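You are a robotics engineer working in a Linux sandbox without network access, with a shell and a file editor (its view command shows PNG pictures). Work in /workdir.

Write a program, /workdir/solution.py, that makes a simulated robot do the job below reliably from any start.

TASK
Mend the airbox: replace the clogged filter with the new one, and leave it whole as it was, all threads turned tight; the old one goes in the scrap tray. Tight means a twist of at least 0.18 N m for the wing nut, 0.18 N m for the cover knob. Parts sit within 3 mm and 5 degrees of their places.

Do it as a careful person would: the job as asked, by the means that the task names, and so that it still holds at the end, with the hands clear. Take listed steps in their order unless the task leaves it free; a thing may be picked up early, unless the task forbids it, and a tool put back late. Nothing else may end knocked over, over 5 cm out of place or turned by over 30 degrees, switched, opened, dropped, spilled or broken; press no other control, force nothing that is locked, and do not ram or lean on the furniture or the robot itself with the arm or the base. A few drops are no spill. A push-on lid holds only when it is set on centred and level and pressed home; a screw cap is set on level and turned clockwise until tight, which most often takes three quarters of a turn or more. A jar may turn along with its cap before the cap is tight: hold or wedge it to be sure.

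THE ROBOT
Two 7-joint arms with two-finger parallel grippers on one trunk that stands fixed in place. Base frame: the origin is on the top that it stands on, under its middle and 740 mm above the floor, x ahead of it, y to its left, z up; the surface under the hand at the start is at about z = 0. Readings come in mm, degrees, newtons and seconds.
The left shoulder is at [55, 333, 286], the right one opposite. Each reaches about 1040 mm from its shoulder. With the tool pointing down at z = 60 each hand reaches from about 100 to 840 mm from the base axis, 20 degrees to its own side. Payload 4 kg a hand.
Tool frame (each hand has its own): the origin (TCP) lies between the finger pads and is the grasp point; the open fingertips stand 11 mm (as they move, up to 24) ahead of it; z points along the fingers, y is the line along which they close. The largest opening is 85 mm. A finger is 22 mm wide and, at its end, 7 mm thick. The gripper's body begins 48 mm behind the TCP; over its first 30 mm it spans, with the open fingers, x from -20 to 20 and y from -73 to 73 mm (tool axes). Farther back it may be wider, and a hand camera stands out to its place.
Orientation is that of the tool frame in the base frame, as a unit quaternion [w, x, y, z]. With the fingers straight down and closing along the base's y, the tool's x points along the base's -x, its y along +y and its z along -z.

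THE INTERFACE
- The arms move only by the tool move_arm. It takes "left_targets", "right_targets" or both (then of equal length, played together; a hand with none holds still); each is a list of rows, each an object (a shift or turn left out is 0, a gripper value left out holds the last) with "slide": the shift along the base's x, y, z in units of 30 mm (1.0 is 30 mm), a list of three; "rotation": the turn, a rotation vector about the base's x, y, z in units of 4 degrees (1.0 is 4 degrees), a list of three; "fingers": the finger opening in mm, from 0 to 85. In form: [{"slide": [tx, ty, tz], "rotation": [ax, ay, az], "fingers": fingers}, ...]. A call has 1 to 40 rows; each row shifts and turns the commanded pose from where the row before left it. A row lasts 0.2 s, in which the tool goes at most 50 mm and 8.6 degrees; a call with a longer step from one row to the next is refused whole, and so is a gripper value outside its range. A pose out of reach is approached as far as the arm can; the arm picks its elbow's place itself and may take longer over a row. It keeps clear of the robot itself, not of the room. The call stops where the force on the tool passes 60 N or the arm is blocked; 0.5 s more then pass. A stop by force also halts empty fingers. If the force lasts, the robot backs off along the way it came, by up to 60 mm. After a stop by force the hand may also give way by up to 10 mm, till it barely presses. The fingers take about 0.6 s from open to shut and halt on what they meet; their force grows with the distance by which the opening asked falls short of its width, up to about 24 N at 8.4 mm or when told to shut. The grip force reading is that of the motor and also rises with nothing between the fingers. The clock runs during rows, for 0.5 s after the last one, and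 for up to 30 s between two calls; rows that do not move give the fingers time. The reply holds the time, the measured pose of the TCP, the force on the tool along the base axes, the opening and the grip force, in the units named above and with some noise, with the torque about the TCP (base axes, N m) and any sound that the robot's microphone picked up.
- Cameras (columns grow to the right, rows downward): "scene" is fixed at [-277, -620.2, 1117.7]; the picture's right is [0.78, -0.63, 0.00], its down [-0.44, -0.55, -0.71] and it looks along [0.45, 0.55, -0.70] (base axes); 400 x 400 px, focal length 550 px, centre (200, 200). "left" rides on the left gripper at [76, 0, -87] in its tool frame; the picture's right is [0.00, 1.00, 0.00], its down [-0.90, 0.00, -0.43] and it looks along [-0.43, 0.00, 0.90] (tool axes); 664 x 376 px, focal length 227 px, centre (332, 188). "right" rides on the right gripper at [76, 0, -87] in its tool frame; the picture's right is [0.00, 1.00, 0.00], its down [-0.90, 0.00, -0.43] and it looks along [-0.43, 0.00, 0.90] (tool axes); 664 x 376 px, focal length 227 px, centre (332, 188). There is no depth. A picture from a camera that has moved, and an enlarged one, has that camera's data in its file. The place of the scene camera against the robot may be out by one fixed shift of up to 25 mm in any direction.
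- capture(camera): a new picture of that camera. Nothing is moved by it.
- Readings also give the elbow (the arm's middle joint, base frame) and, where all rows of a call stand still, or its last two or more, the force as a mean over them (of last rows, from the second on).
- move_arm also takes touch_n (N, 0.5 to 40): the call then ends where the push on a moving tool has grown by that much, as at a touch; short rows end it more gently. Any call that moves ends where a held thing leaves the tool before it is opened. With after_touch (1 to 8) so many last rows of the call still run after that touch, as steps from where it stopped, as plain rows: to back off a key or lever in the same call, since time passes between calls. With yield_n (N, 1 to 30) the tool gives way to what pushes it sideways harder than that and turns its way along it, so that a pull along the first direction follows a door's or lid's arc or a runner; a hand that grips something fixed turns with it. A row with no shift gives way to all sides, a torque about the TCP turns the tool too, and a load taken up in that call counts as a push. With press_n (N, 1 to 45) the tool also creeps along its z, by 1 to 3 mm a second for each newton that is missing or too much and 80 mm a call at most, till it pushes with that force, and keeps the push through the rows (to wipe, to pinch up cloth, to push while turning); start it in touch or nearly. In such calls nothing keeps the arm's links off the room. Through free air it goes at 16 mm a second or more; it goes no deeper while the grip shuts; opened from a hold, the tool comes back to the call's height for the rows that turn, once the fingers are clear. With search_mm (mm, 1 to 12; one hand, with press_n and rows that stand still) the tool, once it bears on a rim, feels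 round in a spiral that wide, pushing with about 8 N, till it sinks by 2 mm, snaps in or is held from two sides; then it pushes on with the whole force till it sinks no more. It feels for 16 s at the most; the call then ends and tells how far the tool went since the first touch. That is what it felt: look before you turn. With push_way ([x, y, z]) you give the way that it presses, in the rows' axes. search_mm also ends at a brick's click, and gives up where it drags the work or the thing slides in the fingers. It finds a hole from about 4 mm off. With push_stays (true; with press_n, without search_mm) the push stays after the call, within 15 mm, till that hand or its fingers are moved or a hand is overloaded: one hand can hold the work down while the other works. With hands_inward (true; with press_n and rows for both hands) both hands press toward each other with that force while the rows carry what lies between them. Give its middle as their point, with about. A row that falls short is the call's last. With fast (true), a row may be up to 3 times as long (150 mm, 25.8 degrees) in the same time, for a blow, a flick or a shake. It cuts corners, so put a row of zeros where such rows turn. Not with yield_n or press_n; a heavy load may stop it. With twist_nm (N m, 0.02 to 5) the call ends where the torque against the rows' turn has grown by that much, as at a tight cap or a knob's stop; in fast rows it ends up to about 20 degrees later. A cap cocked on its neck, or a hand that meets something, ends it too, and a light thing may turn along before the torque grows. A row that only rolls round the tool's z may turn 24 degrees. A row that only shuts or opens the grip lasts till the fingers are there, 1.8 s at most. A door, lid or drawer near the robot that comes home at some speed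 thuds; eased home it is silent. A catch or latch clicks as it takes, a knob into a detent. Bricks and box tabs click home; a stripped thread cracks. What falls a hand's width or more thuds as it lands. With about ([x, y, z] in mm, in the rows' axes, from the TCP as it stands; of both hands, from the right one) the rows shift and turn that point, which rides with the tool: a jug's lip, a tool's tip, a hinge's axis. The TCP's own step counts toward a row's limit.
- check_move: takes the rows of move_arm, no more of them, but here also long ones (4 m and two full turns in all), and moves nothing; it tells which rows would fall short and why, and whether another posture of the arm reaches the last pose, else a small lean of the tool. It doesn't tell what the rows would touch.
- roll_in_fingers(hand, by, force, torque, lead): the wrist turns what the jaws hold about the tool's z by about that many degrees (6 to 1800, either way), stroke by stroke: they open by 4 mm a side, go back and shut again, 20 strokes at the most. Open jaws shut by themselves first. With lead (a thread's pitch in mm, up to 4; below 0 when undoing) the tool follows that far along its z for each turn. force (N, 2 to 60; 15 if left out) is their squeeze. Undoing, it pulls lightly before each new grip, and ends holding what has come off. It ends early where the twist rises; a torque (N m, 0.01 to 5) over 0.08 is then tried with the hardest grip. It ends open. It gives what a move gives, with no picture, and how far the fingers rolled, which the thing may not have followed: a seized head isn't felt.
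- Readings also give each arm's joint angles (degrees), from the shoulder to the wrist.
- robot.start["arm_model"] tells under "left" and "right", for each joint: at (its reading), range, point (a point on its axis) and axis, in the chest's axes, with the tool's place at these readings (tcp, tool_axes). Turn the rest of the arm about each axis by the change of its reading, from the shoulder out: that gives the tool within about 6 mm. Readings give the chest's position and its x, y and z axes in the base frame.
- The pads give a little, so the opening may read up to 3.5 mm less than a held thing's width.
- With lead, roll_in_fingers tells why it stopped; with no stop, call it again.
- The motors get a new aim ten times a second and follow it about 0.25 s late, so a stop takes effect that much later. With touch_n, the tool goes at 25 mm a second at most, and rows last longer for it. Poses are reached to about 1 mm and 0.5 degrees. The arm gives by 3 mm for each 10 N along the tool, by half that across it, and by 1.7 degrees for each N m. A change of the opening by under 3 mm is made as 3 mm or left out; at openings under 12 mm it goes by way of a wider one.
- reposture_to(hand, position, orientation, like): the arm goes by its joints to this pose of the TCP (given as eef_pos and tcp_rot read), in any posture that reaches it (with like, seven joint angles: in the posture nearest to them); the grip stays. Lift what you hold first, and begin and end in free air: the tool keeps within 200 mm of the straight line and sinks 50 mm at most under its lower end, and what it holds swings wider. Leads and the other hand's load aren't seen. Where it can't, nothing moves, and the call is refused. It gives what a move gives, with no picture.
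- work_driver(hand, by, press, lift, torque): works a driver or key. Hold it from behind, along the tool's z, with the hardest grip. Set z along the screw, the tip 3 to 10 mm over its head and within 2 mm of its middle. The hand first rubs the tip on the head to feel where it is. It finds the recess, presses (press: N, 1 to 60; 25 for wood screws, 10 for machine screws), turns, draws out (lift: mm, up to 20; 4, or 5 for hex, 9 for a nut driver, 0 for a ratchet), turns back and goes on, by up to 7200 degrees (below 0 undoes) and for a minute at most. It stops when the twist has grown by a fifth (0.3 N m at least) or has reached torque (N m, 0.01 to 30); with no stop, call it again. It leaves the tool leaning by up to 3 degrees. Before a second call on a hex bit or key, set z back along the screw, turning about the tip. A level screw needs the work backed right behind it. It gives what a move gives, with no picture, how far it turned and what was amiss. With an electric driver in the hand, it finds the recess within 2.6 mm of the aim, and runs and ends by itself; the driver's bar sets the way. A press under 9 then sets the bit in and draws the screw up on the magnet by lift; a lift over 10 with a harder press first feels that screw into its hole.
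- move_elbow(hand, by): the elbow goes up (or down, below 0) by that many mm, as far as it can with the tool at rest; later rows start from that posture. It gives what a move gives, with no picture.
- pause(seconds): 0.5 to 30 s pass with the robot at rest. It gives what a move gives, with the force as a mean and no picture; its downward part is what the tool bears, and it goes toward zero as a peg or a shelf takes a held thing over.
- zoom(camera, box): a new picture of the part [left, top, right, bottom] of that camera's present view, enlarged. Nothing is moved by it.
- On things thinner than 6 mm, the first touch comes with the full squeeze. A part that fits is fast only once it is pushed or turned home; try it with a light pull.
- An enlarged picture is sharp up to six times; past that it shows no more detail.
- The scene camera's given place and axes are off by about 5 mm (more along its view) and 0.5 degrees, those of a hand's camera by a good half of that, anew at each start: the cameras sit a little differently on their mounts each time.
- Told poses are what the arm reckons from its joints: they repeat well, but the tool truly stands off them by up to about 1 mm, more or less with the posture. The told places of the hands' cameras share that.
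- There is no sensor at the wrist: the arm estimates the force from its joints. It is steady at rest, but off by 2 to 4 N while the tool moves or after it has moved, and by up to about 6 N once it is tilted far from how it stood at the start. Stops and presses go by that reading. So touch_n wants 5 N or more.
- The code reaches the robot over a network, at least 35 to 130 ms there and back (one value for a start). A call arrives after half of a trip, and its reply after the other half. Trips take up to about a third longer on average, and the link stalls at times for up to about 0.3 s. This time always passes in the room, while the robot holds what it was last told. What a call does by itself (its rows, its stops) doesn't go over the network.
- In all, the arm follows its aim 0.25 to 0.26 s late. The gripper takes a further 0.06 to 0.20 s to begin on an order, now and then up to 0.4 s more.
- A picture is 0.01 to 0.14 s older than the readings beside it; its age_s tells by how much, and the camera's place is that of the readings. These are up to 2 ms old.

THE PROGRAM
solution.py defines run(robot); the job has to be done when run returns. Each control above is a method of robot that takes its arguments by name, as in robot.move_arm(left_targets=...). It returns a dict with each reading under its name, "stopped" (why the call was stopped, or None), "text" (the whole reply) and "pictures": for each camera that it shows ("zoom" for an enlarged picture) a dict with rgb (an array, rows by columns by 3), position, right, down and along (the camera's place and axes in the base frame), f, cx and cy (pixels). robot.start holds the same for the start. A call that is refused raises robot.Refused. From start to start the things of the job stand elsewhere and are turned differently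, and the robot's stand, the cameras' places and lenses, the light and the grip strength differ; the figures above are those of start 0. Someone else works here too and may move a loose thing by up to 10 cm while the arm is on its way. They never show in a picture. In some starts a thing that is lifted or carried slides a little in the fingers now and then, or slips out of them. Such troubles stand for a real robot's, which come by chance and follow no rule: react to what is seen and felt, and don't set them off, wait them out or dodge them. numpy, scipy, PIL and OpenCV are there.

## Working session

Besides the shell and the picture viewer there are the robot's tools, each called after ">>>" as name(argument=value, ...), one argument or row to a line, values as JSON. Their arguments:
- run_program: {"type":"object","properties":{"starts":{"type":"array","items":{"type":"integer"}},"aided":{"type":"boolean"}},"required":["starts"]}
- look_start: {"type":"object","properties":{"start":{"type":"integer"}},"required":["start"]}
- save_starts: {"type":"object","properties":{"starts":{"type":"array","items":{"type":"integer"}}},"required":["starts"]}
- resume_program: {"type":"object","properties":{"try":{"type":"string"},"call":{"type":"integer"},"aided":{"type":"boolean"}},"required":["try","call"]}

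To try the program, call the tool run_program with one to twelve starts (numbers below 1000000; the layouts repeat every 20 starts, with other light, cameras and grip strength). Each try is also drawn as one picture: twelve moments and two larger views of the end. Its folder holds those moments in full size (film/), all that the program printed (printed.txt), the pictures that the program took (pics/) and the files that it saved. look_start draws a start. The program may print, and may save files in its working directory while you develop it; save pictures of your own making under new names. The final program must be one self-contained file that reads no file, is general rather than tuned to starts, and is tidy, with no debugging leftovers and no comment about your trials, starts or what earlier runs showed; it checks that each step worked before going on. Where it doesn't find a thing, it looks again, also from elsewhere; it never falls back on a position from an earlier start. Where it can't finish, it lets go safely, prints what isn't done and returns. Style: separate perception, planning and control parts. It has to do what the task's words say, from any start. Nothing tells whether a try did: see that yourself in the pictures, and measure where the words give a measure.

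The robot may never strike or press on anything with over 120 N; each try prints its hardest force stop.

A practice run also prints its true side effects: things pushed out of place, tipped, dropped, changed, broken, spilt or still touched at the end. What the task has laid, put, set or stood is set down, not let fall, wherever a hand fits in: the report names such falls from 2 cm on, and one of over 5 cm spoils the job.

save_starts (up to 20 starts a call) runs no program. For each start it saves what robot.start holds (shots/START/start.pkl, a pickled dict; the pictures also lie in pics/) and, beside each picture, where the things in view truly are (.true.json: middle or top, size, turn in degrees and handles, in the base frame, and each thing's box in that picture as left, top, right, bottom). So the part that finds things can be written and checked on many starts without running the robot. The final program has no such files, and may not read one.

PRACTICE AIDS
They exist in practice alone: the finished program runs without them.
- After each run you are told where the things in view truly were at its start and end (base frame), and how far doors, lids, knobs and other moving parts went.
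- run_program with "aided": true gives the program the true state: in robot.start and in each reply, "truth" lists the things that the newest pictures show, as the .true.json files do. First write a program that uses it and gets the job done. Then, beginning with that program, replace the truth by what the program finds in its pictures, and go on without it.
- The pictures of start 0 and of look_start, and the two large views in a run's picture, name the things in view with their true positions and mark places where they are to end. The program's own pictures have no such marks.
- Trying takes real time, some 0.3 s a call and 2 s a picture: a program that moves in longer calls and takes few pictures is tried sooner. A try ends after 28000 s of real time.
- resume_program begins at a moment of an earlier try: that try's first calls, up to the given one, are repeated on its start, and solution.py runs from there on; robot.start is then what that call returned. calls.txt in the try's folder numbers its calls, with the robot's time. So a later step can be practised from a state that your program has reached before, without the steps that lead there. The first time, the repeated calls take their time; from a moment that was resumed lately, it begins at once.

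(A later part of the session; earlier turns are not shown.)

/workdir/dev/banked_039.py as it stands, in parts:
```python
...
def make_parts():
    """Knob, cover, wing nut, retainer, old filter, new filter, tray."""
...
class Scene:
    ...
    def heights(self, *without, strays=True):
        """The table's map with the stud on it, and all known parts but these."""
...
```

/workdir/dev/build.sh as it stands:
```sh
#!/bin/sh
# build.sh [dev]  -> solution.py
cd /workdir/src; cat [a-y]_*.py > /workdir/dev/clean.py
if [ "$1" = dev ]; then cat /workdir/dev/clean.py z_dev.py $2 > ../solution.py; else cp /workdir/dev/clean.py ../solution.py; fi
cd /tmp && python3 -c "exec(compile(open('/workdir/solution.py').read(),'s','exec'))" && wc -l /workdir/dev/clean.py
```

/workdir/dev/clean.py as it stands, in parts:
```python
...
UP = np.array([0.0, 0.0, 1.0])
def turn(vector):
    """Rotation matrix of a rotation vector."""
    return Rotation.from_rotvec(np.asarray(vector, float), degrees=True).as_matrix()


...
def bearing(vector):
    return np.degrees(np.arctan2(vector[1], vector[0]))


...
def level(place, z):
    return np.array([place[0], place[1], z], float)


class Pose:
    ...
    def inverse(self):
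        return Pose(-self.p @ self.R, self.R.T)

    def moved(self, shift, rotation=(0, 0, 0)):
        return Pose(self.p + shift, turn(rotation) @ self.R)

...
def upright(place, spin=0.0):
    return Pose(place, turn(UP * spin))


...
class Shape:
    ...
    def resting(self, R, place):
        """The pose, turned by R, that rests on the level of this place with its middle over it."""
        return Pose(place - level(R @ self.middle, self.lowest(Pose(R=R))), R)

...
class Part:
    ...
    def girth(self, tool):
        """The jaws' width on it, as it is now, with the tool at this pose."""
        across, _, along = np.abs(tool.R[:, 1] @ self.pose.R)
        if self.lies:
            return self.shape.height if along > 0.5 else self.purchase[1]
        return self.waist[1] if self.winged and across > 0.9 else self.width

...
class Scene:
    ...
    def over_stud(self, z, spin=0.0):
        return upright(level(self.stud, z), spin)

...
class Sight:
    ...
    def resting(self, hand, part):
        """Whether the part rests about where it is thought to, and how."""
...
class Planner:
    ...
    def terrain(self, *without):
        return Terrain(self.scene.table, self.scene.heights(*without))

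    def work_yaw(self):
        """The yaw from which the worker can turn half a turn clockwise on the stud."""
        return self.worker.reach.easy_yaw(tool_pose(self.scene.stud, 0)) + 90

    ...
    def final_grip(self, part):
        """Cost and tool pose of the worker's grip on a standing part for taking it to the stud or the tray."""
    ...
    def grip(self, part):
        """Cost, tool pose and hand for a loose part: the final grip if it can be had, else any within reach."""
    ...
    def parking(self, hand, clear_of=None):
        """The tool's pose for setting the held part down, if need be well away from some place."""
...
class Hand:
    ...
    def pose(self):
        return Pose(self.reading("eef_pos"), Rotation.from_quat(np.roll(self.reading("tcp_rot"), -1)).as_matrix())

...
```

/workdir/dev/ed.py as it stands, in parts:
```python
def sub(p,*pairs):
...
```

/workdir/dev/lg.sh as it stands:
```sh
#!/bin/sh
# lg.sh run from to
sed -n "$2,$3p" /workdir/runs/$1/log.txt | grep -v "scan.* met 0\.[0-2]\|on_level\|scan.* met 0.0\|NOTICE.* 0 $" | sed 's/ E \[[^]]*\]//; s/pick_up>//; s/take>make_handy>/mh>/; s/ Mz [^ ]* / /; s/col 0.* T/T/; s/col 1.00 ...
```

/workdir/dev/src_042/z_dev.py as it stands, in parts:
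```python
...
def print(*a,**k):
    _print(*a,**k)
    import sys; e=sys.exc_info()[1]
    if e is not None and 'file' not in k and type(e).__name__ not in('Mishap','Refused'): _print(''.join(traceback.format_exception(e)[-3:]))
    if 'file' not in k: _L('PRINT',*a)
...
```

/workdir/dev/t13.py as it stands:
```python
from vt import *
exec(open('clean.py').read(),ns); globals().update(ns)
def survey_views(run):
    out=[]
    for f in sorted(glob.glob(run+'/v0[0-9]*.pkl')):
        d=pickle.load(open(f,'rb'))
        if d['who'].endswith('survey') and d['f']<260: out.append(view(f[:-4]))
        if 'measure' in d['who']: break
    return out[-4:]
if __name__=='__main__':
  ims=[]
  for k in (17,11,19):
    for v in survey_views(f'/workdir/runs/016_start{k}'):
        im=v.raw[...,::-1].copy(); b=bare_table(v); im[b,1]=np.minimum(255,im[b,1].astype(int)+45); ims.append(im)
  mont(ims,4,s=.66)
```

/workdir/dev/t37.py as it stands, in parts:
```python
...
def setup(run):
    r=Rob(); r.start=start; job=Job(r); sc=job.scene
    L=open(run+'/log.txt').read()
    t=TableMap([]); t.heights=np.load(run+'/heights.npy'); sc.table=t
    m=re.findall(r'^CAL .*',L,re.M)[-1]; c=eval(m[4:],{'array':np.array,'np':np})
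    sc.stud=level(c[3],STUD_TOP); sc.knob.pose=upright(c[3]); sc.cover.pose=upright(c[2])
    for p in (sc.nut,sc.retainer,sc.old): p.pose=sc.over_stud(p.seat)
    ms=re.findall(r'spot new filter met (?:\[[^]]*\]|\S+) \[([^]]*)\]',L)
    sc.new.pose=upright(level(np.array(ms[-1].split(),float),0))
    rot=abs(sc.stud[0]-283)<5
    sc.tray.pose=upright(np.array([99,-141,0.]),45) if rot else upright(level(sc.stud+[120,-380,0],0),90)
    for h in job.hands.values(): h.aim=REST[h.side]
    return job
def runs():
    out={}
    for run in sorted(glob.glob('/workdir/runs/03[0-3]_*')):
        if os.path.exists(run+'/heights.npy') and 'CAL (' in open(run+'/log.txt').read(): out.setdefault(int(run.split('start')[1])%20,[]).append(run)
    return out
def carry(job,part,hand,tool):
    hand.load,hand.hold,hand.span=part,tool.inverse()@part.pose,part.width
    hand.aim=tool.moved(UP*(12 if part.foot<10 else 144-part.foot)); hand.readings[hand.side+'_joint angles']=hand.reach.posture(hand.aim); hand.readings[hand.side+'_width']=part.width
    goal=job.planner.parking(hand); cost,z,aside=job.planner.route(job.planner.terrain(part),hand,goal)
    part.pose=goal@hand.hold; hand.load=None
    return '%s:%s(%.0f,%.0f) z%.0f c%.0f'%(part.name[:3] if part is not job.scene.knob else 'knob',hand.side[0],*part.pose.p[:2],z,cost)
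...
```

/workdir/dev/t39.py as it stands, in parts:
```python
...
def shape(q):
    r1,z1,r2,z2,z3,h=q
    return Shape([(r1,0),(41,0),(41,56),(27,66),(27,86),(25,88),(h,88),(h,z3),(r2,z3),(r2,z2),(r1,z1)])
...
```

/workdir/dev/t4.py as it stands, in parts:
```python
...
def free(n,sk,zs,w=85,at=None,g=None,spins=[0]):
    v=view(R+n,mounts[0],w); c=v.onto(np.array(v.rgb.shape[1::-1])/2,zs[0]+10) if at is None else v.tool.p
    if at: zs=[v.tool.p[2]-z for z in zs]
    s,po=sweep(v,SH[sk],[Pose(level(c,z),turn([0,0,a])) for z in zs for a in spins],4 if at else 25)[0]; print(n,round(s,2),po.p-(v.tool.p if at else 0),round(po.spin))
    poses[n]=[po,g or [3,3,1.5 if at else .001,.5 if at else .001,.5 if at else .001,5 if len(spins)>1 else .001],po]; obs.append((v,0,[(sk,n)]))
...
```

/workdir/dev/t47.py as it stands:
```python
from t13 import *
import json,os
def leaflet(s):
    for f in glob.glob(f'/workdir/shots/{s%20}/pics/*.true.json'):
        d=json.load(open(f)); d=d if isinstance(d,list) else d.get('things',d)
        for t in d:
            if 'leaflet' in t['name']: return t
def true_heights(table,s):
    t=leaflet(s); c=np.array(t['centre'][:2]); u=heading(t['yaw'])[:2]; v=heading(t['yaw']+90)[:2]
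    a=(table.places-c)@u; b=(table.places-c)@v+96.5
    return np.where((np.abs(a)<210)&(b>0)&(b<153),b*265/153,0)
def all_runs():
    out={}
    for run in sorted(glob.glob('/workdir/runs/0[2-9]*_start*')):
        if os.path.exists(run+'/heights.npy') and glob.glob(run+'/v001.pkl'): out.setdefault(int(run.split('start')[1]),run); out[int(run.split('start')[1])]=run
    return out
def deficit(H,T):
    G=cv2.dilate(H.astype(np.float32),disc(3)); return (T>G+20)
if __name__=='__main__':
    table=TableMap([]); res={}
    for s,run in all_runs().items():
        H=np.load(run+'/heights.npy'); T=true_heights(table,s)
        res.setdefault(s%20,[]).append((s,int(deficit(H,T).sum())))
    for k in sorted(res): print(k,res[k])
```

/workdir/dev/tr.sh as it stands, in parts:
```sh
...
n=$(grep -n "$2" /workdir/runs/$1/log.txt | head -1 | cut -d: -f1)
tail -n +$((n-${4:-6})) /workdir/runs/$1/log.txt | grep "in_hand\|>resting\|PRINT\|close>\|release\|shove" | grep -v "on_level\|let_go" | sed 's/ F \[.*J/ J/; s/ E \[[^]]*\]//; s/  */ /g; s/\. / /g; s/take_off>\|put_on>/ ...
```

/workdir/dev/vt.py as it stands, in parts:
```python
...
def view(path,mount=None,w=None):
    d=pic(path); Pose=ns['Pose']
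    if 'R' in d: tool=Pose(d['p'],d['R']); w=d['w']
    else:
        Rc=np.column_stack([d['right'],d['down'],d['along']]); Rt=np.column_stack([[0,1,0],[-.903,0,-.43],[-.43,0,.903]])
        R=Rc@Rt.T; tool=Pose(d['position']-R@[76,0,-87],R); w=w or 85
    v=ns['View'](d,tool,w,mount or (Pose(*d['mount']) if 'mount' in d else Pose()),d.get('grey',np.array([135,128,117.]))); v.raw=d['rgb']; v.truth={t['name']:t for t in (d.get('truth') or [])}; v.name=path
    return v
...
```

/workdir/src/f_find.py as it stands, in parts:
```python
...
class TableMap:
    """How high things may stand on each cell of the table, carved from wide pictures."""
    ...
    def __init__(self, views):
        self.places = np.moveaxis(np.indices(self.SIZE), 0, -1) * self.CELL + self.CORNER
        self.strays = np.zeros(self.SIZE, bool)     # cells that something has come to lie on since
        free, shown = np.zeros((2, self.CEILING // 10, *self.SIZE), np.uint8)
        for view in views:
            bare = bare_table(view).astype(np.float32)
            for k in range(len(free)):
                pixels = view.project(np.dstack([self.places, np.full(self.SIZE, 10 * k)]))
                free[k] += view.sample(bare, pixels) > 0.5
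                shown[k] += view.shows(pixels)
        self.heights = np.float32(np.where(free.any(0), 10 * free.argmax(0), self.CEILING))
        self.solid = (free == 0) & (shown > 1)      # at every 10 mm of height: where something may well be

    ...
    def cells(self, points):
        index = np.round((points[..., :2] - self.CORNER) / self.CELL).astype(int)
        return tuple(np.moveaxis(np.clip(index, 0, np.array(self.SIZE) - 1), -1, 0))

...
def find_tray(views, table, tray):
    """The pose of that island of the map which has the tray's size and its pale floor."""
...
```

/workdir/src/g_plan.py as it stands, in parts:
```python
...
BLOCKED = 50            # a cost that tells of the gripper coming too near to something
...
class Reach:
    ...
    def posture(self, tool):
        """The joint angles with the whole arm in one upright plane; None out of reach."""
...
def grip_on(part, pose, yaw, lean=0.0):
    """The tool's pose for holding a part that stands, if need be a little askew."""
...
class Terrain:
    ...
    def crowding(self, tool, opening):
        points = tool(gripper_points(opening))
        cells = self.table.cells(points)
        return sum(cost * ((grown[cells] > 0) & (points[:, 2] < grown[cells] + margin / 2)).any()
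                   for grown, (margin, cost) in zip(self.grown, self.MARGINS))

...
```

View /workdir/dev/v.png

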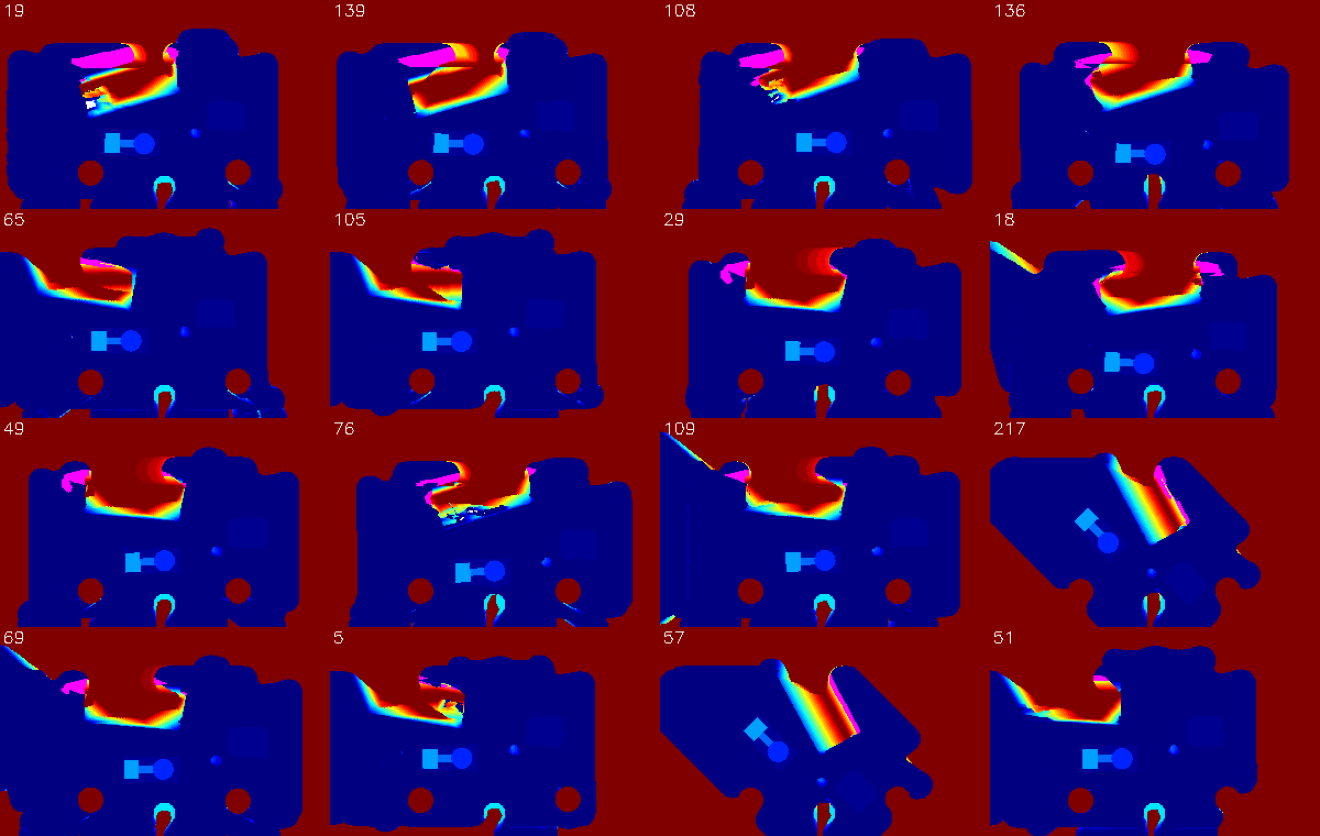

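```bash
cd /workdir/dev; sed -i "s|t=TableMap(\[\]); t.heights=np.load(run+'/heights.npy'); sc.table=t|t=TableMap(survey_views(run)); t.heights=np.load(run+'/heights.npy'); sc.table=t|; s|^    for p in (sc.nut,sc.retainer,sc.old): p.pose=sc.over_stud(p.seat)|&\n    if not os.environ.get('NOOV'): t.add_overhangs(sc.stud)|" t37.py; (NOOV=1 python3 t37.py > /tmp/a.txt 2>&1 &  python3 t37.py > /tmp/b.txt 2>&1; wait); cat /tmp/b.txt | cut -c1-190; echo; diff /tmp/a.txt /tmp/b.txt | grep '^<' | cut -c1-190; python3 t45.py | tail -18 | cut -c1-120
```

```text
0 4 knob:r(200,10) z174 c174 cov:r(400,90) z235 c236 win:r(380,-70) z170 c171 ret:r(480,-70) z173 c173 then 4
1 127 new:r(280,210) z70 c152 knob:r(300,70) z174 c174 cov:r(280,-30) z235 c236 win:r(360,210) z170 c172 ret:r(340,150) z173 c173 then 0
2 2 knob:r(360,-130) z174 c174 cov:r(360,70) z235 c236 win:r(400,-210) z170 c171 ret:r(320,190) z173 c173 then 1
3 2 knob:r(200,-50) z174 c174 cov:r(340,110) z235 c236 win:r(280,-30) z170 c171 ret:r(340,-90) z173 c173 then 2
4 inf new:r(340,210) z60 c67 knob:r(340,90) z174 c174 cov:r(180,-10) z235 c236 win:r(340,-10) z170 c171 ret:r(420,30) z173 c173 then 0
5 inf new:l(340,10) z207 c212 knob:r(220,-10) z174 c174 cov:r(460,30) z235 c236 win:r(380,-90) z170 c171 ret:r(500,-110) z173 c173 then 1
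6 inf new:l(240,50) z208 c209 knob:r(300,-30) z174 c176 cov:r(380,-110) z235 c241 win:r(180,130) z170 c173 ret:r(240,-70) z173 c175 then 0
6 inf new:l(240,50) z208 c209 knob:r(300,-30) z174 c176 cov:r(360,-130) z235 c241 win:r(180,130) z170 c173 ret:r(220,-50) z173 c175 then 0
6 inf new:l(240,50) z208 c209 knob:r(320,-10) z174 c176 cov:r(380,-110) z235 c241 win:r(180,130) z170 c172 ret:r(240,-70) z173 c175 then 0
7 0 knob:r(340,-50) z174 c174 cov:r(340,70) z235 c236 win:r(380,-130) z170 c171 ret:r(380,-210) z173 c173 then 0
8 inf new:r(180,210) z130 c132 knob:r(340,-50) z174 c174 cov:r(340,-170) z235 c236 win:r(320,50) z170 c171 ret:r(280,230) z173 c176 then 0
9 1 knob:r(320,-130) z174 c174 cov:r(420,-190) z235 c236 win:r(320,230) z170 c172 ret:r(320,-30) z173 c173 then 1
10 inf new:l(240,290) z60 c64 knob:r(300,70) z174 c174 cov:r(300,-50) z235 c236 win:r(280,150) z170 c171 ret:r(380,-150) z173 c173 then 1
11 inf new:l(200,-10) z207 c208 knob:r(380,30) z174 c174 cov:r(480,-10) z235 c236 win:r(300,30) z170 c171 ret:r(520,-150) z173 c173 then 0
12 inf new:r(400,190) z60 c66 knob:r(200,10) z174 c174 cov:r(400,70) z235 c236 win:r(280,-10) z170 c171 ret:r(400,-70) z173 c173 then 1
13 6 knob:r(220,-10) z174 c174 cov:r(380,30) z235 c236 win:r(280,10) z170 c171 ret:r(500,30) z173 c174 then 1
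14 inf new:r(320,230) z60 c60 knob:r(320,90) z174 c174 cov:r(340,-10) z235 c236 win:r(340,-170) z170 c171 ret:r(420,-110) z173 c173 then 1
15 inf new:l(340,130) z111 c172 knob:r(360,30) z174 c174 cov:r(320,-90) z235 c236 win:r(320,250) z170 c173 ret:r(460,-130) z173 c173 then 0
16 inf new:r(240,250) z60 c62 knob:r(280,90) z222 c222 cov:r(300,-30) z235 c236 win:r(280,170) z222 c223 ret:r(360,-170) z222 c222 then 1
17 inf new:l(440,190) z133 c133 knob:r(220,70) z174 c176 cov:r(220,-50) z235 c241 win:r(180,150) z170 c172 ret:r(200,290) z173 c181 then 1
17 inf new:l(440,190) z133 c133 knob:r(180,110) z174 c176 cov:r(220,-50) z235 c241 win:r(220,310) z170 c186 ret:r(240,70) z173 c175 then 1
17 inf new:l(440,190) z133 c133 knob:r(180,110) z174 c176 cov:r(220,-30) z235 c241 win:r(220,310) z170 c186 ret:r(240,70) z173 c175 then 1
17 inf new:l(440,190) z133 c133 knob:r(180,110) z174 c176 cov:r(220,-50) z235 c241 win:r(220,310) z170 c186 ret:r(240,70) z173 c175 then 1
17 inf new:l(440,190) z133 c133 knob:r(180,110) z174 c176 cov:r(220,-30) z235 c241 win:r(220,310) z170 c186 ret:r(240,70) z173 c175 then 1
17 inf new:l(420,190) z133 c133 knob:r(220,70) z174 c176 cov:r(240,-70) z241 c247 win:r(180,150) z170 c172 ret:r(200,290) z173 c181 then 1
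18 inf new:r(280,230) z66 c69 knob:r(280,-70) z174 c174 cov:r(300,50) z235 c236 win:r(300,-130) z170 c171 ret:r(280,150) z173 c173 then 0
19 inf new:l(280,-50) z207 c260 knob:r(360,-130) z174 c174 cov:r(320,50) z235 c236 win:r(180,-50) z170 c171 ret:r(440,-170) z173 c173 then 0

< 6 inf new:l(240,50) z208 c209 knob:r(300,-30) z174 c176 cov:r(380,-110) z235 c241 win:r(180,130) z170 c173 ret:r(240,-70) z173 c175 then 0
< 9 1 knob:r(320,-130) z174 c174 cov:r(420,-170) z235 c236 win:r(320,230) z170 c172 ret:r(520,-170) z173 c223 then 1
< 11 inf new:l(200,-10) z207 c208 knob:r(380,30) z174 c174 cov:r(480,-10) z235 c236 win:r(300,30) z170 c171 ret:r(500,-130) z173 c173 then 0
< 15 inf new:l(340,150) z86 c143 knob:r(360,50) z174 c174 cov:r(340,-70) z235 c236 win:r(400,-170) z170 c171 ret:r(460,-110) z173 c173 then 0
< 17 inf new:l(420,190) z133 c133 knob:r(220,70) z174 c176 cov:r(260,-150) z235 c291 win:r(200,-30) z170 c172 ret:r(180,130) z173 c175 then 1
< 19 inf new:l(280,-50) z207 c260 knob:r(360,-130) z174 c174 cov:r(320,50) z235 c236 win:r(180,-50) z170 c171 ret:r(460,-150) z173 c173 then 0
25 524
way 9.825896885069817 110.57142857142857 67.57142857142857
way 25.960493827160494 125.00000000000001 82.0
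way 38.404938271604934 145.00000000000003 102.00000000000003
120 [(76, array([ 430., -172.])), (76, array([ 470., -152.]))]
150 [(77, array([ 362., -200.])), (135, array([ 502., -160.]))]
-180 [(74, array([359., 150.])), (134, array([339., 130.]))]
-150 [(74, array([362., 140.])), (75, array([ 602., -100.]))]
-120 [(133, array([ 510., -188.])), (133, array([ 530., -168.]))]
-90 [(132, array([380., 129.])), (133, array([360., 109.]))]
-60 [(132, array([390., 132.])), (132, array([370., 112.]))]
-30 [(134, array([378., 120.])), (135, array([ 298., -140.]))]
0 [(77, array([ 301., -130.])), (138, array([ 321., -150.]))]
30 []
60 []
90 [(137, array([ 480., -169.])), (137, array([ 460., -169.]))]
parking [362.08063292 139.65424859  30.66393433] 110.57142857142858 -150.0
[-100. -750.] [845. 745.]
```

```bash
cd /workdir/dev; nproc; grep -n "rests" ../src/*.py | head; sed -n '/^def fit_resting/,/^def /p' ../src/f_find.py | head -30; cat > t54.py <<'E'
from t37 import *
import random,time,sys,copy
from multiprocessing import Pool
def place(job,part,hand,tool):
    hand.load,hand.hold,hand.span=part,tool.inverse()@part.pose,part.girth(tool)
    hand.aim=tool.moved(UP*12); hand.readings[hand.side+'_joint angles']=hand.reach.posture(hand.aim) or [0]*7; hand.readings[hand.side+'_width']=hand.span
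    try: goal=job.planner.parking(hand)
    finally: hand.load=None
    return goal,goal@hand.hold,job.planner.terrain(part).crowding(goal,hand.span+10)
def settle(part,pose):
    if pose.tilt<=part.recovers: return part.shape.resting(turn(UP*pose.spin),level(pose(part.shape.middle),0))
    way=bearing(pose.axis) if pose.tilt<179 else 0
    rests=[r for r in part.rests if (r[0]>170)==(pose.tilt>part.overturns)] or part.rests
    tilt,roll=rests[0] if part.name!='cover knob' or pose.tilt>part.overturns else part.rests[0]
    return lie(part,tilt,roll,way,pose(part.shape.middle))
def lie(part,tilt,roll,way,at):
    R=turn(UP*way)@turn(np.array([0,1.,0])*tilt)@turn(UP*roll); return part.shape.resting(R,level(at,0))
def one(args):
    k,run=args; cv2.setNumThreads(1); rng=random.Random(k)
    job=setup(run); sc=job.scene; pl=job.planner; out=[]
    if pl.final_grip(sc.new)[0]>=BLOCKED:
        c,tool,hand=pl.grip(sc.new); carry(job,sc.new,hand,tool)
    for p in (sc.knob,sc.cover,sc.nut,sc.retainer): carry(job,p,job.worker,grip_on(p,p.pose,pl.work_yaw()))
    sc.old.pose=upright(sc.tray.pose.p+UP*4)
    for part in (sc.new,sc.retainer,sc.nut,sc.cover,sc.knob):
        home=part.pose
        for n in range(6):
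            ter=pl.terrain(part)
            for _ in range(999):
                s=rng.random(); at=level(sc.stud*s+home.p*(1-s)+[rng.gauss(0,60),rng.gauss(0,60),0],0)
                if ter.room[sc.table.cells(at[None])][0]>part.shape.radius+15: break
            tilt,roll=rng.choice([r for r in part.rests if r[0]!=147])
            part.pose=lie(part,tilt,roll,rng.uniform(-180,180),at); t0=time.time(); res='long'
            for hop in range(6):
                if pl.final_grip(part)[0]<BLOCKED: res='ok'; break
                c,tool,hand=pl.grip(part)
                if c>=BLOCKED: res='grip%d'%min(hop,1); break
                try: goal,pose,cr=place(job,part,hand,tool)
                except Mishap: res='nospot'; break
                if cr>=BLOCKED: res='park'; break
                part.pose=settle(part,pose)
            out.append((k,part.name,tilt,res,hop,time.time()-t0))
        part.pose=sc.over_stud(part.seat)
    return out
if __name__=='__main__':
    res=sum(Pool(4).map(one,[(k,rs[-1]) for k,rs in sorted(runs().items())],1),[])
    from collections import Counter
    print(Counter(r[3] for r in res),'hops',np.mean([r[4] for r in res if r[3]=='ok']),'time',np.mean([r[5] for r in res]),max(r[5] for r in res))
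    for key in(0,1):
        print({k:dict(Counter(r[3] for r in res if r[key]==k and r[3] not in('ok','grip0'))) for k in dict.fromkeys(r[key] for r in res)})
E
time python3 t54.py
```

```text
2
../src/b_shape.py:87:        """The pose, turned by R, that rests on the level of this place with its middle over it."""
../src/c_parts.py:67:    rests: tuple = ()       # tilt and roll of the other ways in which it can lie
../src/c_parts.py:125:    as_filter = dict(seat=36, pinch=40, bite=9, width=57.8, opening=82, deck=86, rests=((90, 0),), waist=(36, 57))
../src/c_parts.py:127:                 thread=129.6, rests=((51, 18), (90, 18), (180, 0)), waist=(17, 36), recovers=20, overturns=102),
../src/c_parts.py:129:                 rests=((90, 0), (115, 0), (180, 0)), waist=(79, 54), brim=(10, 82)),
../src/c_parts.py:131:                 thread=104.8, rests=((96, 73), (96, 107), (118, 90), (180, 0)), waist=(14, 36)),
../src/c_parts.py:133:                 rests=((180, 0), (147, 0)), waist=(1, 52), recovers=76, overturns=90),
../src/f_find.py:57:    for tilt, roll in part.rests:
../src/f_scene.py:26:        """Whether the part rests on the table, clear of the airbox and the tray."""
../src/f_scene.py:131:        """Whether the part rests about where it is thought to, and how."""
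def fit_resting(view, part, place, radius, others=()):
    """Merit and pose of the part standing or lying near this place, on its level."""
    shape = part.shape
    poses = [shape.resting(turn(UP * spin), place) for spin in spins(part, 6)]
    fits = [best_fit(view, part, poses, radius, others, floor=place[2])]
    if fits[0][0] > SURE_MERIT and abs(fits[0][1].p[2] - place[2]) < 4:
        return fits[0]
    merit, pose = best_fit(view, part, poses, radius, others, 4, place[2])
    fits.append((merit - 0.04, pose))
    for tilt, roll in part.rests:
        poses = [shape.resting(turn(UP * way) @ turn([0, tilt, 0]) @ turn(UP * roll), place)
                 for way in (spins(part, 6) if tilt == 180 else range(0, 360, 10))]
        fits.append(best_fit(view, part, poses, radius, others, 4, place[2]))
    return likeliest(fits)


def fit_snagged(view, part, stud, others=()):
Still running in the background as job /tmp/bash_jobs.1000/46805eefaefd (pid 14370).
```

```bash
tail -5 /tmp/bash_jobs.1000/46805eefaefd/stdout; cat /tmp/bash_jobs.1000/46805eefaefd/stderr
```

```text
def fit_snagged(view, part, stud, others=()):
Counter({'ok': 546, 'grip0': 41, 'long': 8, 'grip1': 3, 'park': 2}) hops 1.3882783882783882 time 5.82697227358818 51.39910340309143
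{0: {'long': 1}, 1: {}, 2: {}, 3: {'park': 1, 'long': 1}, 4: {}, 5: {}, 6: {}, 7: {}, 8: {'long': 1}, 9: {'long': 1, 'grip1': 1}, 10: {}, 11: {}, 12: {}, 13: {}, 14: {}, 15: {}, 16: {}, 17: {'long': 4, 'park': 1, 'grip1': 2}, 18: {}, 19: {}}
{'new filter': {'long': 3, 'park': 1}, 'retainer': {'long': 4, 'park': 1}, 'wing nut': {'long': 1}, 'cover': {'grip1': 3}, 'cover knob': {}}

real	16m9.183s
user	31m27.846s
sys	0m0.833s
```

```bash
cd /workdir; dev/build.sh dev zz_edges.txt
```

```text
2200 /workdir/dev/clean.py
```

>>> run_program(
  starts=[57,19,5,18,48,76],
  aided=true,
)

```text
start 57: the program crashed; ended at 1934 s after 1559 calls; force stops 0; side effects: none; picture: runs/043_start57/film.png
truly, at the start (base frame, mm): new filter middle [491.0, 378.0, 25.0], turned -119.0 degrees; airbox cover middle [283.0, 212.0, 80.0], turned -135.0 degrees; cover knob middle [283.0, 212.0, 136.0], turned -135.0 degrees; scrap tray top [99.0, -141.0, 4.0], turned -135.0 degrees; leaflet middle [496.0, 39.0, 133.0], turned -151.0 degrees; ball bearing middle [141.0, 14.0, 7.0], turned -130.0 degrees; scrap tray middle [99.0, -141.0, 15.0], turned -135.0 degrees
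truly, at the end (base frame, mm): new filter middle [419.0, 190.0, 25.0], turned 125.0 degrees; airbox cover middle [283.0, 212.0, 80.0], turned -135.0 degrees; cover knob middle [283.0, 212.0, 136.0], turned -135.0 degrees; scrap tray top [99.0, -141.0, 4.0], turned -135.0 degrees; oil bottle middle [240.0, -424.0, 102.0], turned -125.0 degrees
look over the table: found no scrap tray
have the new filter at hand: it could not be got hold of from above
have the new filter at hand: it slipped out of the fingers
have the new filter at hand: it slipped out of the fingers
have the new filter at hand: it could not be got hold of from above
have the new filter at hand: the right arm did not get where it was sent
have the new filter at hand: it slipped out of the fingers
have the new filter at hand: it could not be got hold of from above
have the new filter at hand: the right arm did not get where it was sent
have the new filter at hand: it slipped out of the fingers
have the new filter at hand: it could not be got hold of from above
Traceback (most recent call last):
  File "solution.py", line 2273, in run
    assert job.persist(*s)
           ~~~~~~~~~~~^^^^
AssertionError

start 19: the program crashed; ended at 638 s after 376 calls; force stops 0; side effects: none; picture: runs/043_start19/film.png
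truly, at the start (base frame, mm): new filter middle [328.0, 445.0, 25.0], turned 108.0 degrees; airbox cover middle [200.0, 100.0, 80.0], turned -90.0 degrees; cover knob middle [200.0, 100.0, 136.0], turned -90.0 degrees; scrap tray top [320.0, -280.0, 4.0], turned -90.0 degrees; spray can middle [640.0, 600.0, 98.0], turned -100.0 degrees; leaflet middle [459.0, 162.0, 133.0], turned -74.0 degrees; ball bearing middle [240.0, -140.0, 7.0], turned -85.0 degrees; scrap tray middle [320.0, -280.0, 15.0], turned -90.0 degrees
truly, at the end (base frame, mm): new filter middle [282.0, -31.0, 25.0], turned 48.0 degrees; filter retainer middle [200.0, 100.0, 92.0], turned -90.0 degrees; airbox cover middle [196.0, 104.0, 91.0], turned -84.0 degrees; wing nut middle [200.0, 100.0, 107.0], turned -90.0 degrees; cover knob middle [360.0, -130.0, 12.0], turned 60.0 degrees; clogged filter middle [200.0, 100.0, 61.0], turned -90.0 degrees; scrap tray top [320.0, -280.0, 4.0], turned -90.0 degrees; scrap tray middle [320.0, -280.0, 15.0], turned -90.0 degrees
take off the cover: there is no free spot for it
clearing the right hand: there is no free spot for it
take off the cover: it slipped out of the fingers
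take off the cover: it slipped out of the fingers
take off the cover: there is no free spot for it
clearing the right hand: there is no free spot for it
take off the cover: there is no free spot for it
clearing the right hand: there is no free spot for it
take off the cover: there is no free spot for it
clearing the right hand: there is no free spot for it
take off the cover: there is no free spot for it
clearing the right hand: there is no free spot for it
take off the cover: there is no free spot for it
clearing the right hand: there is no free spot for it
take off the cover: there is no free spot for it
clearing the right hand: there is no free spot for it
take off the cover: there is no free spot for it
clearing the right hand: there is no free spot for it
Traceback (most recent call last):
  File "solution.py", line 2273, in run
    assert job.persist(*s)
           ~~~~~~~~~~~^^^^
AssertionError

start 5: the program ran to its end; ended at 3877 s after 2308 calls; force stops 0; side effects: none; picture: runs/043_start5/film.png
truly, at the start (base frame, mm): new filter middle [243.0, 462.0, 25.0], turned 7.0 degrees; airbox cover middle [250.0, 150.0, 80.0], turned -90.0 degrees; cover knob middle [250.0, 150.0, 136.0], turned -90.0 degrees; scrap tray top [370.0, -230.0, 4.0], turned -90.0 degrees; leaflet middle [516.0, 349.0, 133.0], turned -100.0 degrees; ball bearing middle [290.0, -90.0, 7.0], turned -85.0 degrees; scrap tray middle [370.0, -230.0, 15.0], turned -90.0 degrees
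truly, at the end (base frame, mm): new filter middle [401.0, 10.0, 25.0], turned 66.0 degrees; filter retainer middle [199.0, -90.0, 6.0], turned -176.0 degrees; airbox cover middle [539.0, -151.0, 44.0], turned -120.0 degrees; wing nut middle [320.0, 29.0, 10.0], turned -170.0 degrees; cover knob middle [464.0, -79.0, 12.0], turned -28.0 degrees; clogged filter middle [250.0, 150.0, 61.0], turned -90.0 degrees; scrap tray top [370.0, -230.0, 4.0], turned -90.0 degrees; scrap tray middle [370.0, -230.0, 15.0], turned -90.0 degrees
take off the wing nut: it slipped out of the fingers
take off the wing nut: it slipped out of the fingers
take off the wing nut: it slipped out of the fingers
take off the wing nut: it slipped out of the fingers
take off the wing nut: it slipped out of the fingers
take off the wing nut: it is no longer on the stud
0 retainer OK [(450, -124, 0)] 221s ca ca ca ca ca ca ca ca ca ca 
fetch wing nut: the fingers did not close on it squarely
fetch wing nut: it slipped out of the fingers
  wing nut: it slipped out of the fingers
1 wing nut OK [(102, 251, 0), (318, 28, 0)] 102s ca ca ca 
  cover knob: it could not be got hold of from above
  cover knob: it could not be got hold of from above
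  cover knob: it could not be got hold of from above
  cover knob: it could not be got hold of from above
  cover knob: it could not be got hold of from above
2 cover knob FAILED [(457, -37, 179), (468, -52, 179)] 2365s ca ca ca ca ca ca ca ca ca ca ca ca ca ca ca ca ca ca ca ca ca ca ca ca ca ca ca ca ca ca ca ca ca ca ca ca ca ca ca ca ca ca ca ca ca ca ca ca ca ca

start 18: the program ran to its end; ended at 3212 s after 2277 calls; force stops 0; side effects: none; picture: runs/043_start18/film.png
truly, at the start (base frame, mm): new filter middle [203.0, 335.0, 25.0], turned -1.0 degrees; airbox cover middle [150.0, 50.0, 80.0], turned -90.0 degrees; cover knob middle [150.0, 50.0, 136.0], turned -90.0 degrees; scrap tray top [270.0, -330.0, 4.0], turned -90.0 degrees; leaflet middle [489.0, 15.0, 133.0], turned -82.0 degrees; ball bearing middle [190.0, -190.0, 7.0], turned -85.0 degrees
truly, at the end (base frame, mm): new filter middle [200.0, -90.0, 25.0], turned 34.0 degrees; filter retainer middle [280.0, 172.0, 6.0], turned 13.0 degrees; airbox cover middle [300.0, -90.0, 44.0], turned -120.0 degrees; wing nut middle [281.0, 10.0, 10.0], turned 110.0 degrees; cover knob middle [279.0, 91.0, 12.0], turned 20.0 degrees; clogged filter middle [150.0, 50.0, 61.0], turned -90.0 degrees; scrap tray top [270.0, -330.0, 4.0], turned -90.0 degrees; oil bottle middle [570.0, -430.0, 102.0], turned -80.0 degrees; scrap tray middle [270.0, -330.0, 15.0], turned -90.0 degrees
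have the new filter at hand: it slipped out of the fingers
  retainer: it slipped out of the fingers
0 retainer OK [(340, 57, 0), (302, 184, 0)] 251s dr ca ca ca ca dr dr 
1 wing nut OK [(352, -7, 0)] 269s ca dr ca 
2 cover knob OK [(286, 30, 179)] 477s ca ca ca ca dr dr ca 
  retainer: it is nowhere to be seen
3 retainer OK [(304, -196, 0)] 214s ca ca ca ca ca 
  wing nut: it slipped out of the fingers
  wing nut: it slipped out of the fingers
4 wing nut OK [(344, 90, 0), (278, 9, 0)] 118s ca 
fetch new filter: it could not be got hold of from above
fetch new filter: it slipped out of the fingers
fetch new filter: it could not be got hold of from above
fetch new filter: it could not be got hold of from above
fetch new filter: it could not be got hold of from above
FAILED before 5

start 48: the program crashed; ended at 351 s after 192 calls; force stops 0; side effects: none; picture: runs/043_start48/film.png
truly, at the start (base frame, mm): new filter middle [221.0, 322.0, 25.0], turned 12.0 degrees; airbox cover middle [200.0, -50.0, 80.0], turned -90.0 degrees; cover knob middle [200.0, -50.0, 136.0], turned -90.0 degrees; scrap tray top [320.0, -430.0, 4.0], turned -90.0 degrees; leaflet middle [507.0, 62.0, 133.0], turned -70.0 degrees; ball bearing middle [240.0, -290.0, 7.0], turned -85.0 degrees; scrap tray middle [320.0, -430.0, 15.0], turned -90.0 degrees
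truly, at the end (base frame, mm): new filter middle [221.0, 322.0, 25.0], turned 12.0 degrees; airbox cover middle [200.0, -50.0, 80.0], turned -90.0 degrees; cover knob middle [200.0, -50.0, 136.0], turned -90.0 degrees; scrap tray top [320.0, -430.0, 4.0], turned -90.0 degrees; scrap tray middle [320.0, -430.0, 15.0], turned -90.0 degrees; ball bearing middle [240.0, -290.0, 7.0], turned -85.0 degrees
look over the table: found no scrap tray
look over the table: found no scrap tray
look over the table: found no scrap tray
look over the table: found no scrap tray
look over the table: found no scrap tray
look over the table: found no scrap tray
look over the table: found no scrap tray
look over the table: found no scrap tray
look over the table: found no scrap tray
look over the table: found no scrap tray
Traceback (most recent call last):
  File "solution.py", line 2273, in run
    assert job.persist(*s)
           ~~~~~~~~~~~^^^^
AssertionError

start 76: the program crashed; ended at 359 s after 192 calls; force stops 0; side effects: none; picture: runs/043_start76/film.png
truly, at the start (base frame, mm): new filter middle [217.0, 344.0, 25.0], turned -107.0 degrees; airbox cover middle [150.0, 0.0, 80.0], turned -90.0 degrees; cover knob middle [150.0, 0.0, 136.0], turned -90.0 degrees; scrap tray top [270.0, -380.0, 4.0], turned -90.0 degrees; leaflet middle [491.0, 55.0, 133.0], turned -73.0 degrees; ball bearing middle [190.0, -240.0, 7.0], turned -85.0 degrees
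truly, at the end (base frame, mm): new filter middle [217.0, 344.0, 25.0], turned -107.0 degrees; airbox cover middle [150.0, 0.0, 80.0], turned -90.0 degrees; cover knob middle [150.0, 0.0, 136.0], turned -90.0 degrees; scrap tray top [270.0, -380.0, 4.0], turned -90.0 degrees; oil bottle middle [570.0, -480.0, 102.0], turned -80.0 degrees; scrap tray middle [270.0, -380.0, 15.0], turned -90.0 degrees
look over the table: found no scrap tray
look over the table: found no scrap tray
look over the table: found no scrap tray
look over the table: found no scrap tray
look over the table: found no scrap tray
look over the table: found no scrap tray
look over the table: found no scrap tray
look over the table: found no scrap tray
look over the table: found no scrap tray
look over the table: found no scrap tray
Traceback (most recent call last):
  File "solution.py", line 2273, in run
    assert job.persist(*s)
           ~~~~~~~~~~~^^^^
AssertionError
```

```bash
cd /workdir/dev; cat > e57.py <<'E'
from ed import sub
sub('f_find.py',
('''        free, shown = np.zeros((2, self.CEILING // 10, *self.SIZE), np.uint8)
''','''        free = np.zeros((self.CEILING // 10, *self.SIZE), bool)
        shown = np.zeros(free.shape, np.uint8)
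'''),
('free[k] += view','free[k] |= view'),
('self.solid = (free == 0) & (shown > 1)      #','self.solid = ~free & (shown > 1)            #'))
E
python3 e57.py; ./build.sh; cat > t55.py <<'E'
from t47 import *
old={}; exec(open('banked_039.py').read(),old)
for run in ['043_start57','043_start19','043_start48','043_start76','043_start5']:
    fs=[f for f in sorted(glob.glob(f'/workdir/runs/{run}/v0*.pkl')) if (lambda d:d['who'].endswith('survey') and d['f']<260)(pickle.load(open(f,'rb')))][:4]
    views=[view(f[:-4]) for f in fs]
    a,b=TableMap(views),old['TableMap'](views); print(run,np.abs(a.heights-b.heights).max(),a.heights.dtype,find_tray(views,a,make_parts()[-1]).p)
E
python3 t55.py; cd ..; dev/build.sh dev zz_edges.txt
```

```text
2201 /workdir/dev/clean.py
043_start57 0.0 float32 [  98.75 -146.25    0.  ]
043_start19 0.0 float32 [ 322.5 -282.5    0. ]
043_start48 0.0 float32 [ 322.5 -430.     0. ]
043_start76 0.0 float32 [ 270.  -382.5    0. ]
043_start5 0.0 float32 [ 372.5 -227.5    0. ]
2201 /workdir/dev/clean.py
```

```bash
cd /workdir; grep -n "PRINT take off the wing" runs/043_start5/log.txt | cut -d: -f1 | tr '\n' ' '; m=$(grep -n "PRINT take off the wing" runs/043_start5/log.txt | head -1 | cut -d: -f1); dev/lg.sh 043_start5 $((m-8)) $((m+62)) F 190 | sed 's/ J \[[^]]*\]//; s/take_off>//' | grep -v "let_go\|recognise"
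```

```text
322 335 352 365 387 404 #284 t513 r take>unscrew>regrip>roll 16 [250.1 150.3 128.4] yaw -115 w 46.1 F [ 0.4 0. -1.4] 
#285 t514 r take>unscrew>regrip>move 1 [250. 150.3 128.5] yaw -115 w 46.4 F [ 0.3 0.1 -1.2] 
#286 t516 r take>unscrew>regrip>close>fingers 3 [250.1 150.3 128.4] yaw -115 w 15.7 F [ 0.4 0. -1.3] 
#287 t519 r take>unscrew>roll 15 [249.7 150. 128.5] yaw 65 w 15.7 F [ 0.2 0.2 -1.4] 
#288 t520 r take>unscrew>is_caught>rise 1 [250.1 150.4 131. ] yaw 65 w 15.7 F [ 0.7 -0.1 -1.6] 
#289 t521 r take>unscrew>is_caught>rise 1 [249.7 150.4 128.8] yaw 65 w 15.7 F [ 1.3 -0.4 -1.4] 
#290 t522 r take>lift_off>rise 5 [249.9 150.5 142.8] yaw 65 w 15.7 F [ 0.9 -0.1 -1. ] 
#291 t524 r take>lift_off>rise 3 [249.9 150.7 167.5] yaw 65 w 0.0 F [ 0.6 -0.1 -1. ] stopped in row 3 (right hand): the held thing left the tool; 
PRINT take off the wing nut: it slipped out of the fingers
#296 t531 r li>travel>cross 1 [250.1 150.9 165.5] yaw 65 w 46.4 F [-0.3 -0.6 -1.1] 
 v058 on_axis li>on_stud wing nut met [0.65] [250.08 150.58 104.47] tilt 0.0 spin 66 T [250.0, 150.0, 114.0] [104.0, 123.0] 66.0 0 0.0s
#298 t536 r take>unscrew>regrip>roll 15 [249.6 151. 166.4] yaw -114 w 46.4 F [-1. -0.8 -1. ] 
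#299 t536 r take>unscrew>regrip>grasp>move 1 [250.1 150.9 166.1] yaw -114 w 46.4 F [-0.6 -0.6 -1. ] 
#300 t539 r take>unscrew>regrip>grasp>feel_down>rise 9 [249.8 150.2 130.2] yaw -114 w 46.4 F [ 0.9 -0.4 -0.8] 
#301 t540 r take>unscrew>regrip>grasp>close>fingers 3 [250.6 150.9 130.8] yaw -114 w 15.1 F [ 1.4 1.3 -0.8] 
#302 t544 r take>unscrew>roll 15 [231.4 147.1 131.6] yaw 31 w 0.0 F [-0.4 -0.5 -0.3] stopped in row 13 (right hand): the held thing left the tool; 
PRINT take off the wing nut: it slipped out of the fingers
#309 t561 r li>travel>cross 10 [305.1 -89. 355. ] yaw -100 w 46.4 F [ 0.2 -1.3 -1.3] 
#310 t564 r li>travel>cross 10 [250.2 150.8 290.5] yaw -21 w 46.4 F [-0.8 0.3 -1. ] 
#311 t565 r li>travel>move 3 [249.8 150.4 164.8] yaw -21 w 46.4 F [ 0.7 -0.8 -1.5] 
 v059 on_axis li>on_stud wing nut met [0.62] [250.06 150.58 104.05] tilt 0.0 spin 68 T [250.0, 150.0, 114.0] [104.0, 123.0] 68.0 0 0.0s
#313 t568 r take>unscrew>regrip>roll 8 [250. 149.9 165.6] yaw -112 w 46.4 F [ 0.5 -0.4 0. ] 
#314 t568 r take>unscrew>regrip>grasp>move 1 [250.1 149.8 165.3] yaw -112 w 46.4 F [ 0.5 -0.4 -0.1] 
#315 t571 r take>unscrew>regrip>grasp>feel_down>rise 9 [250.1 150.3 129.8] yaw -112 w 46.4 F [ 0.7 -0.3 -0.4] 
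#316 t572 r take>unscrew>regrip>grasp>close>fingers 3 [250.2 150.2 129.9] yaw -112 w 15.1 F [ 0.9 -0.5 -0.3] 
#317 t576 r take>unscrew>roll 15 [268.2 154. 131.7] yaw 28 w 0.0 F [ 1.4 1.1 -1.1] stopped in row 12 (right hand): the held thing left the tool; t
PRINT take off the wing nut: it slipped out of the fingers
#322 t582 r li>travel>cross 1 [250.2 150.1 167. ] yaw 28 w 46.4 F [ 0.5 -0.5 -0.7] 
 v060 on_axis li>on_stud wing nut met [0.63] [250.06 150.59 104.02] tilt 0.0 spin 68 T [250.0, 150.0, 114.0] [104.0, 123.0] 68.0 0 0.0s
#324 t585 r take>unscrew>regrip>roll 12 [250. 150. 166.8] yaw -112 w 46.4 F [ 1.4 0.2 -0.8] 
#325 t586 r take>unscrew>regrip>grasp>move 1 [250.3 150.1 166.3] yaw -112 w 46.4 F [ 1.1 0.3 -0.9] 
#326 t588 r take>unscrew>regrip>grasp>feel_down>rise 9 [250.3 150.5 130.2] yaw -112 w 46.4 F [ 0.1 -0.9 -0.9] 
#327 t590 r take>unscrew>regrip>grasp>close>fingers 3 [250.3 150.5 130.4] yaw -112 w 15.1 F [ 0.2 -1. -0.8] 
#328 t594 r take>unscrew>roll 15 [235. 140.8 131. ] yaw 45 w 0.0 F [-0.9 -1.7 -1.1] stopped in row 14 (right hand): the held thing left the tool; 
PRINT take off the wing nut: it slipped out of the fingers
#335 t611 r li>travel>cross 10 [304.6 -89.2 355. ] yaw -100 w 46.4 F [ 1.6 -0.5 -1.7] 
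#336 t614 r li>travel>cross 10 [249.7 150.1 290.5] yaw -21 w 46.4 F [ 0.5 -0.3 -1.4] 
#337 t615 r li>travel>move 3 [250. 150.1 165.1] yaw -21 w 46.4 F [ 0.2 0. -0.4] 
 v061 on_axis li>on_stud wing nut met [0.42] [250.07 150.59 104.32] tilt 0.0 spin 145 T [250.0, 150.0, 114.0] [104.0, 123.0] 146.0 0 0.0s
#339 t620 r take>unscrew>regrip>roll 17 [249.6 149.9 164.8] yaw 145 w 46.4 F [ 0.4 0.3 -0.6] 
#340 t620 r take>unscrew>regrip>grasp>move 1 [250.3 150.4 164.7] yaw 145 w 46.4 F [ 0.4 0.1 -0.2] 
#341 t623 r take>unscrew>regrip>grasp>feel_down>rise 9 [249.8 149.9 129.8] yaw 145 w 46.4 F [ 0.3 -0.2 -0.1] 
#342 t624 r take>unscrew>regrip>grasp>close>fingers 3 [249.8 149.9 130.1] yaw 145 w 15.1 F [ 0.1 -0.2 0.1] 
#343 t628 r take>unscrew>roll 15 [249.8 149.9 130. ] yaw -35 w 15.1 F [ 1.4 0.5 -2.1] 
#344 t629 r take>unscrew>is_caught>rise 1 [249.8 150.3 132.9] yaw -35 w 15.1 F [ 1.1 0.4 -2.1] 
#345 t630 r take>unscrew>is_caught>rise 1 [249.9 150. 129.8] yaw -35 w 15.1 F [ 1. 0.4 -1.2] 
#346 t631 r take>lift_off>rise 5 [249.9 150.1 143.5] yaw -35 w 15.1 F [-0.1 0.2 -2.2] 
```

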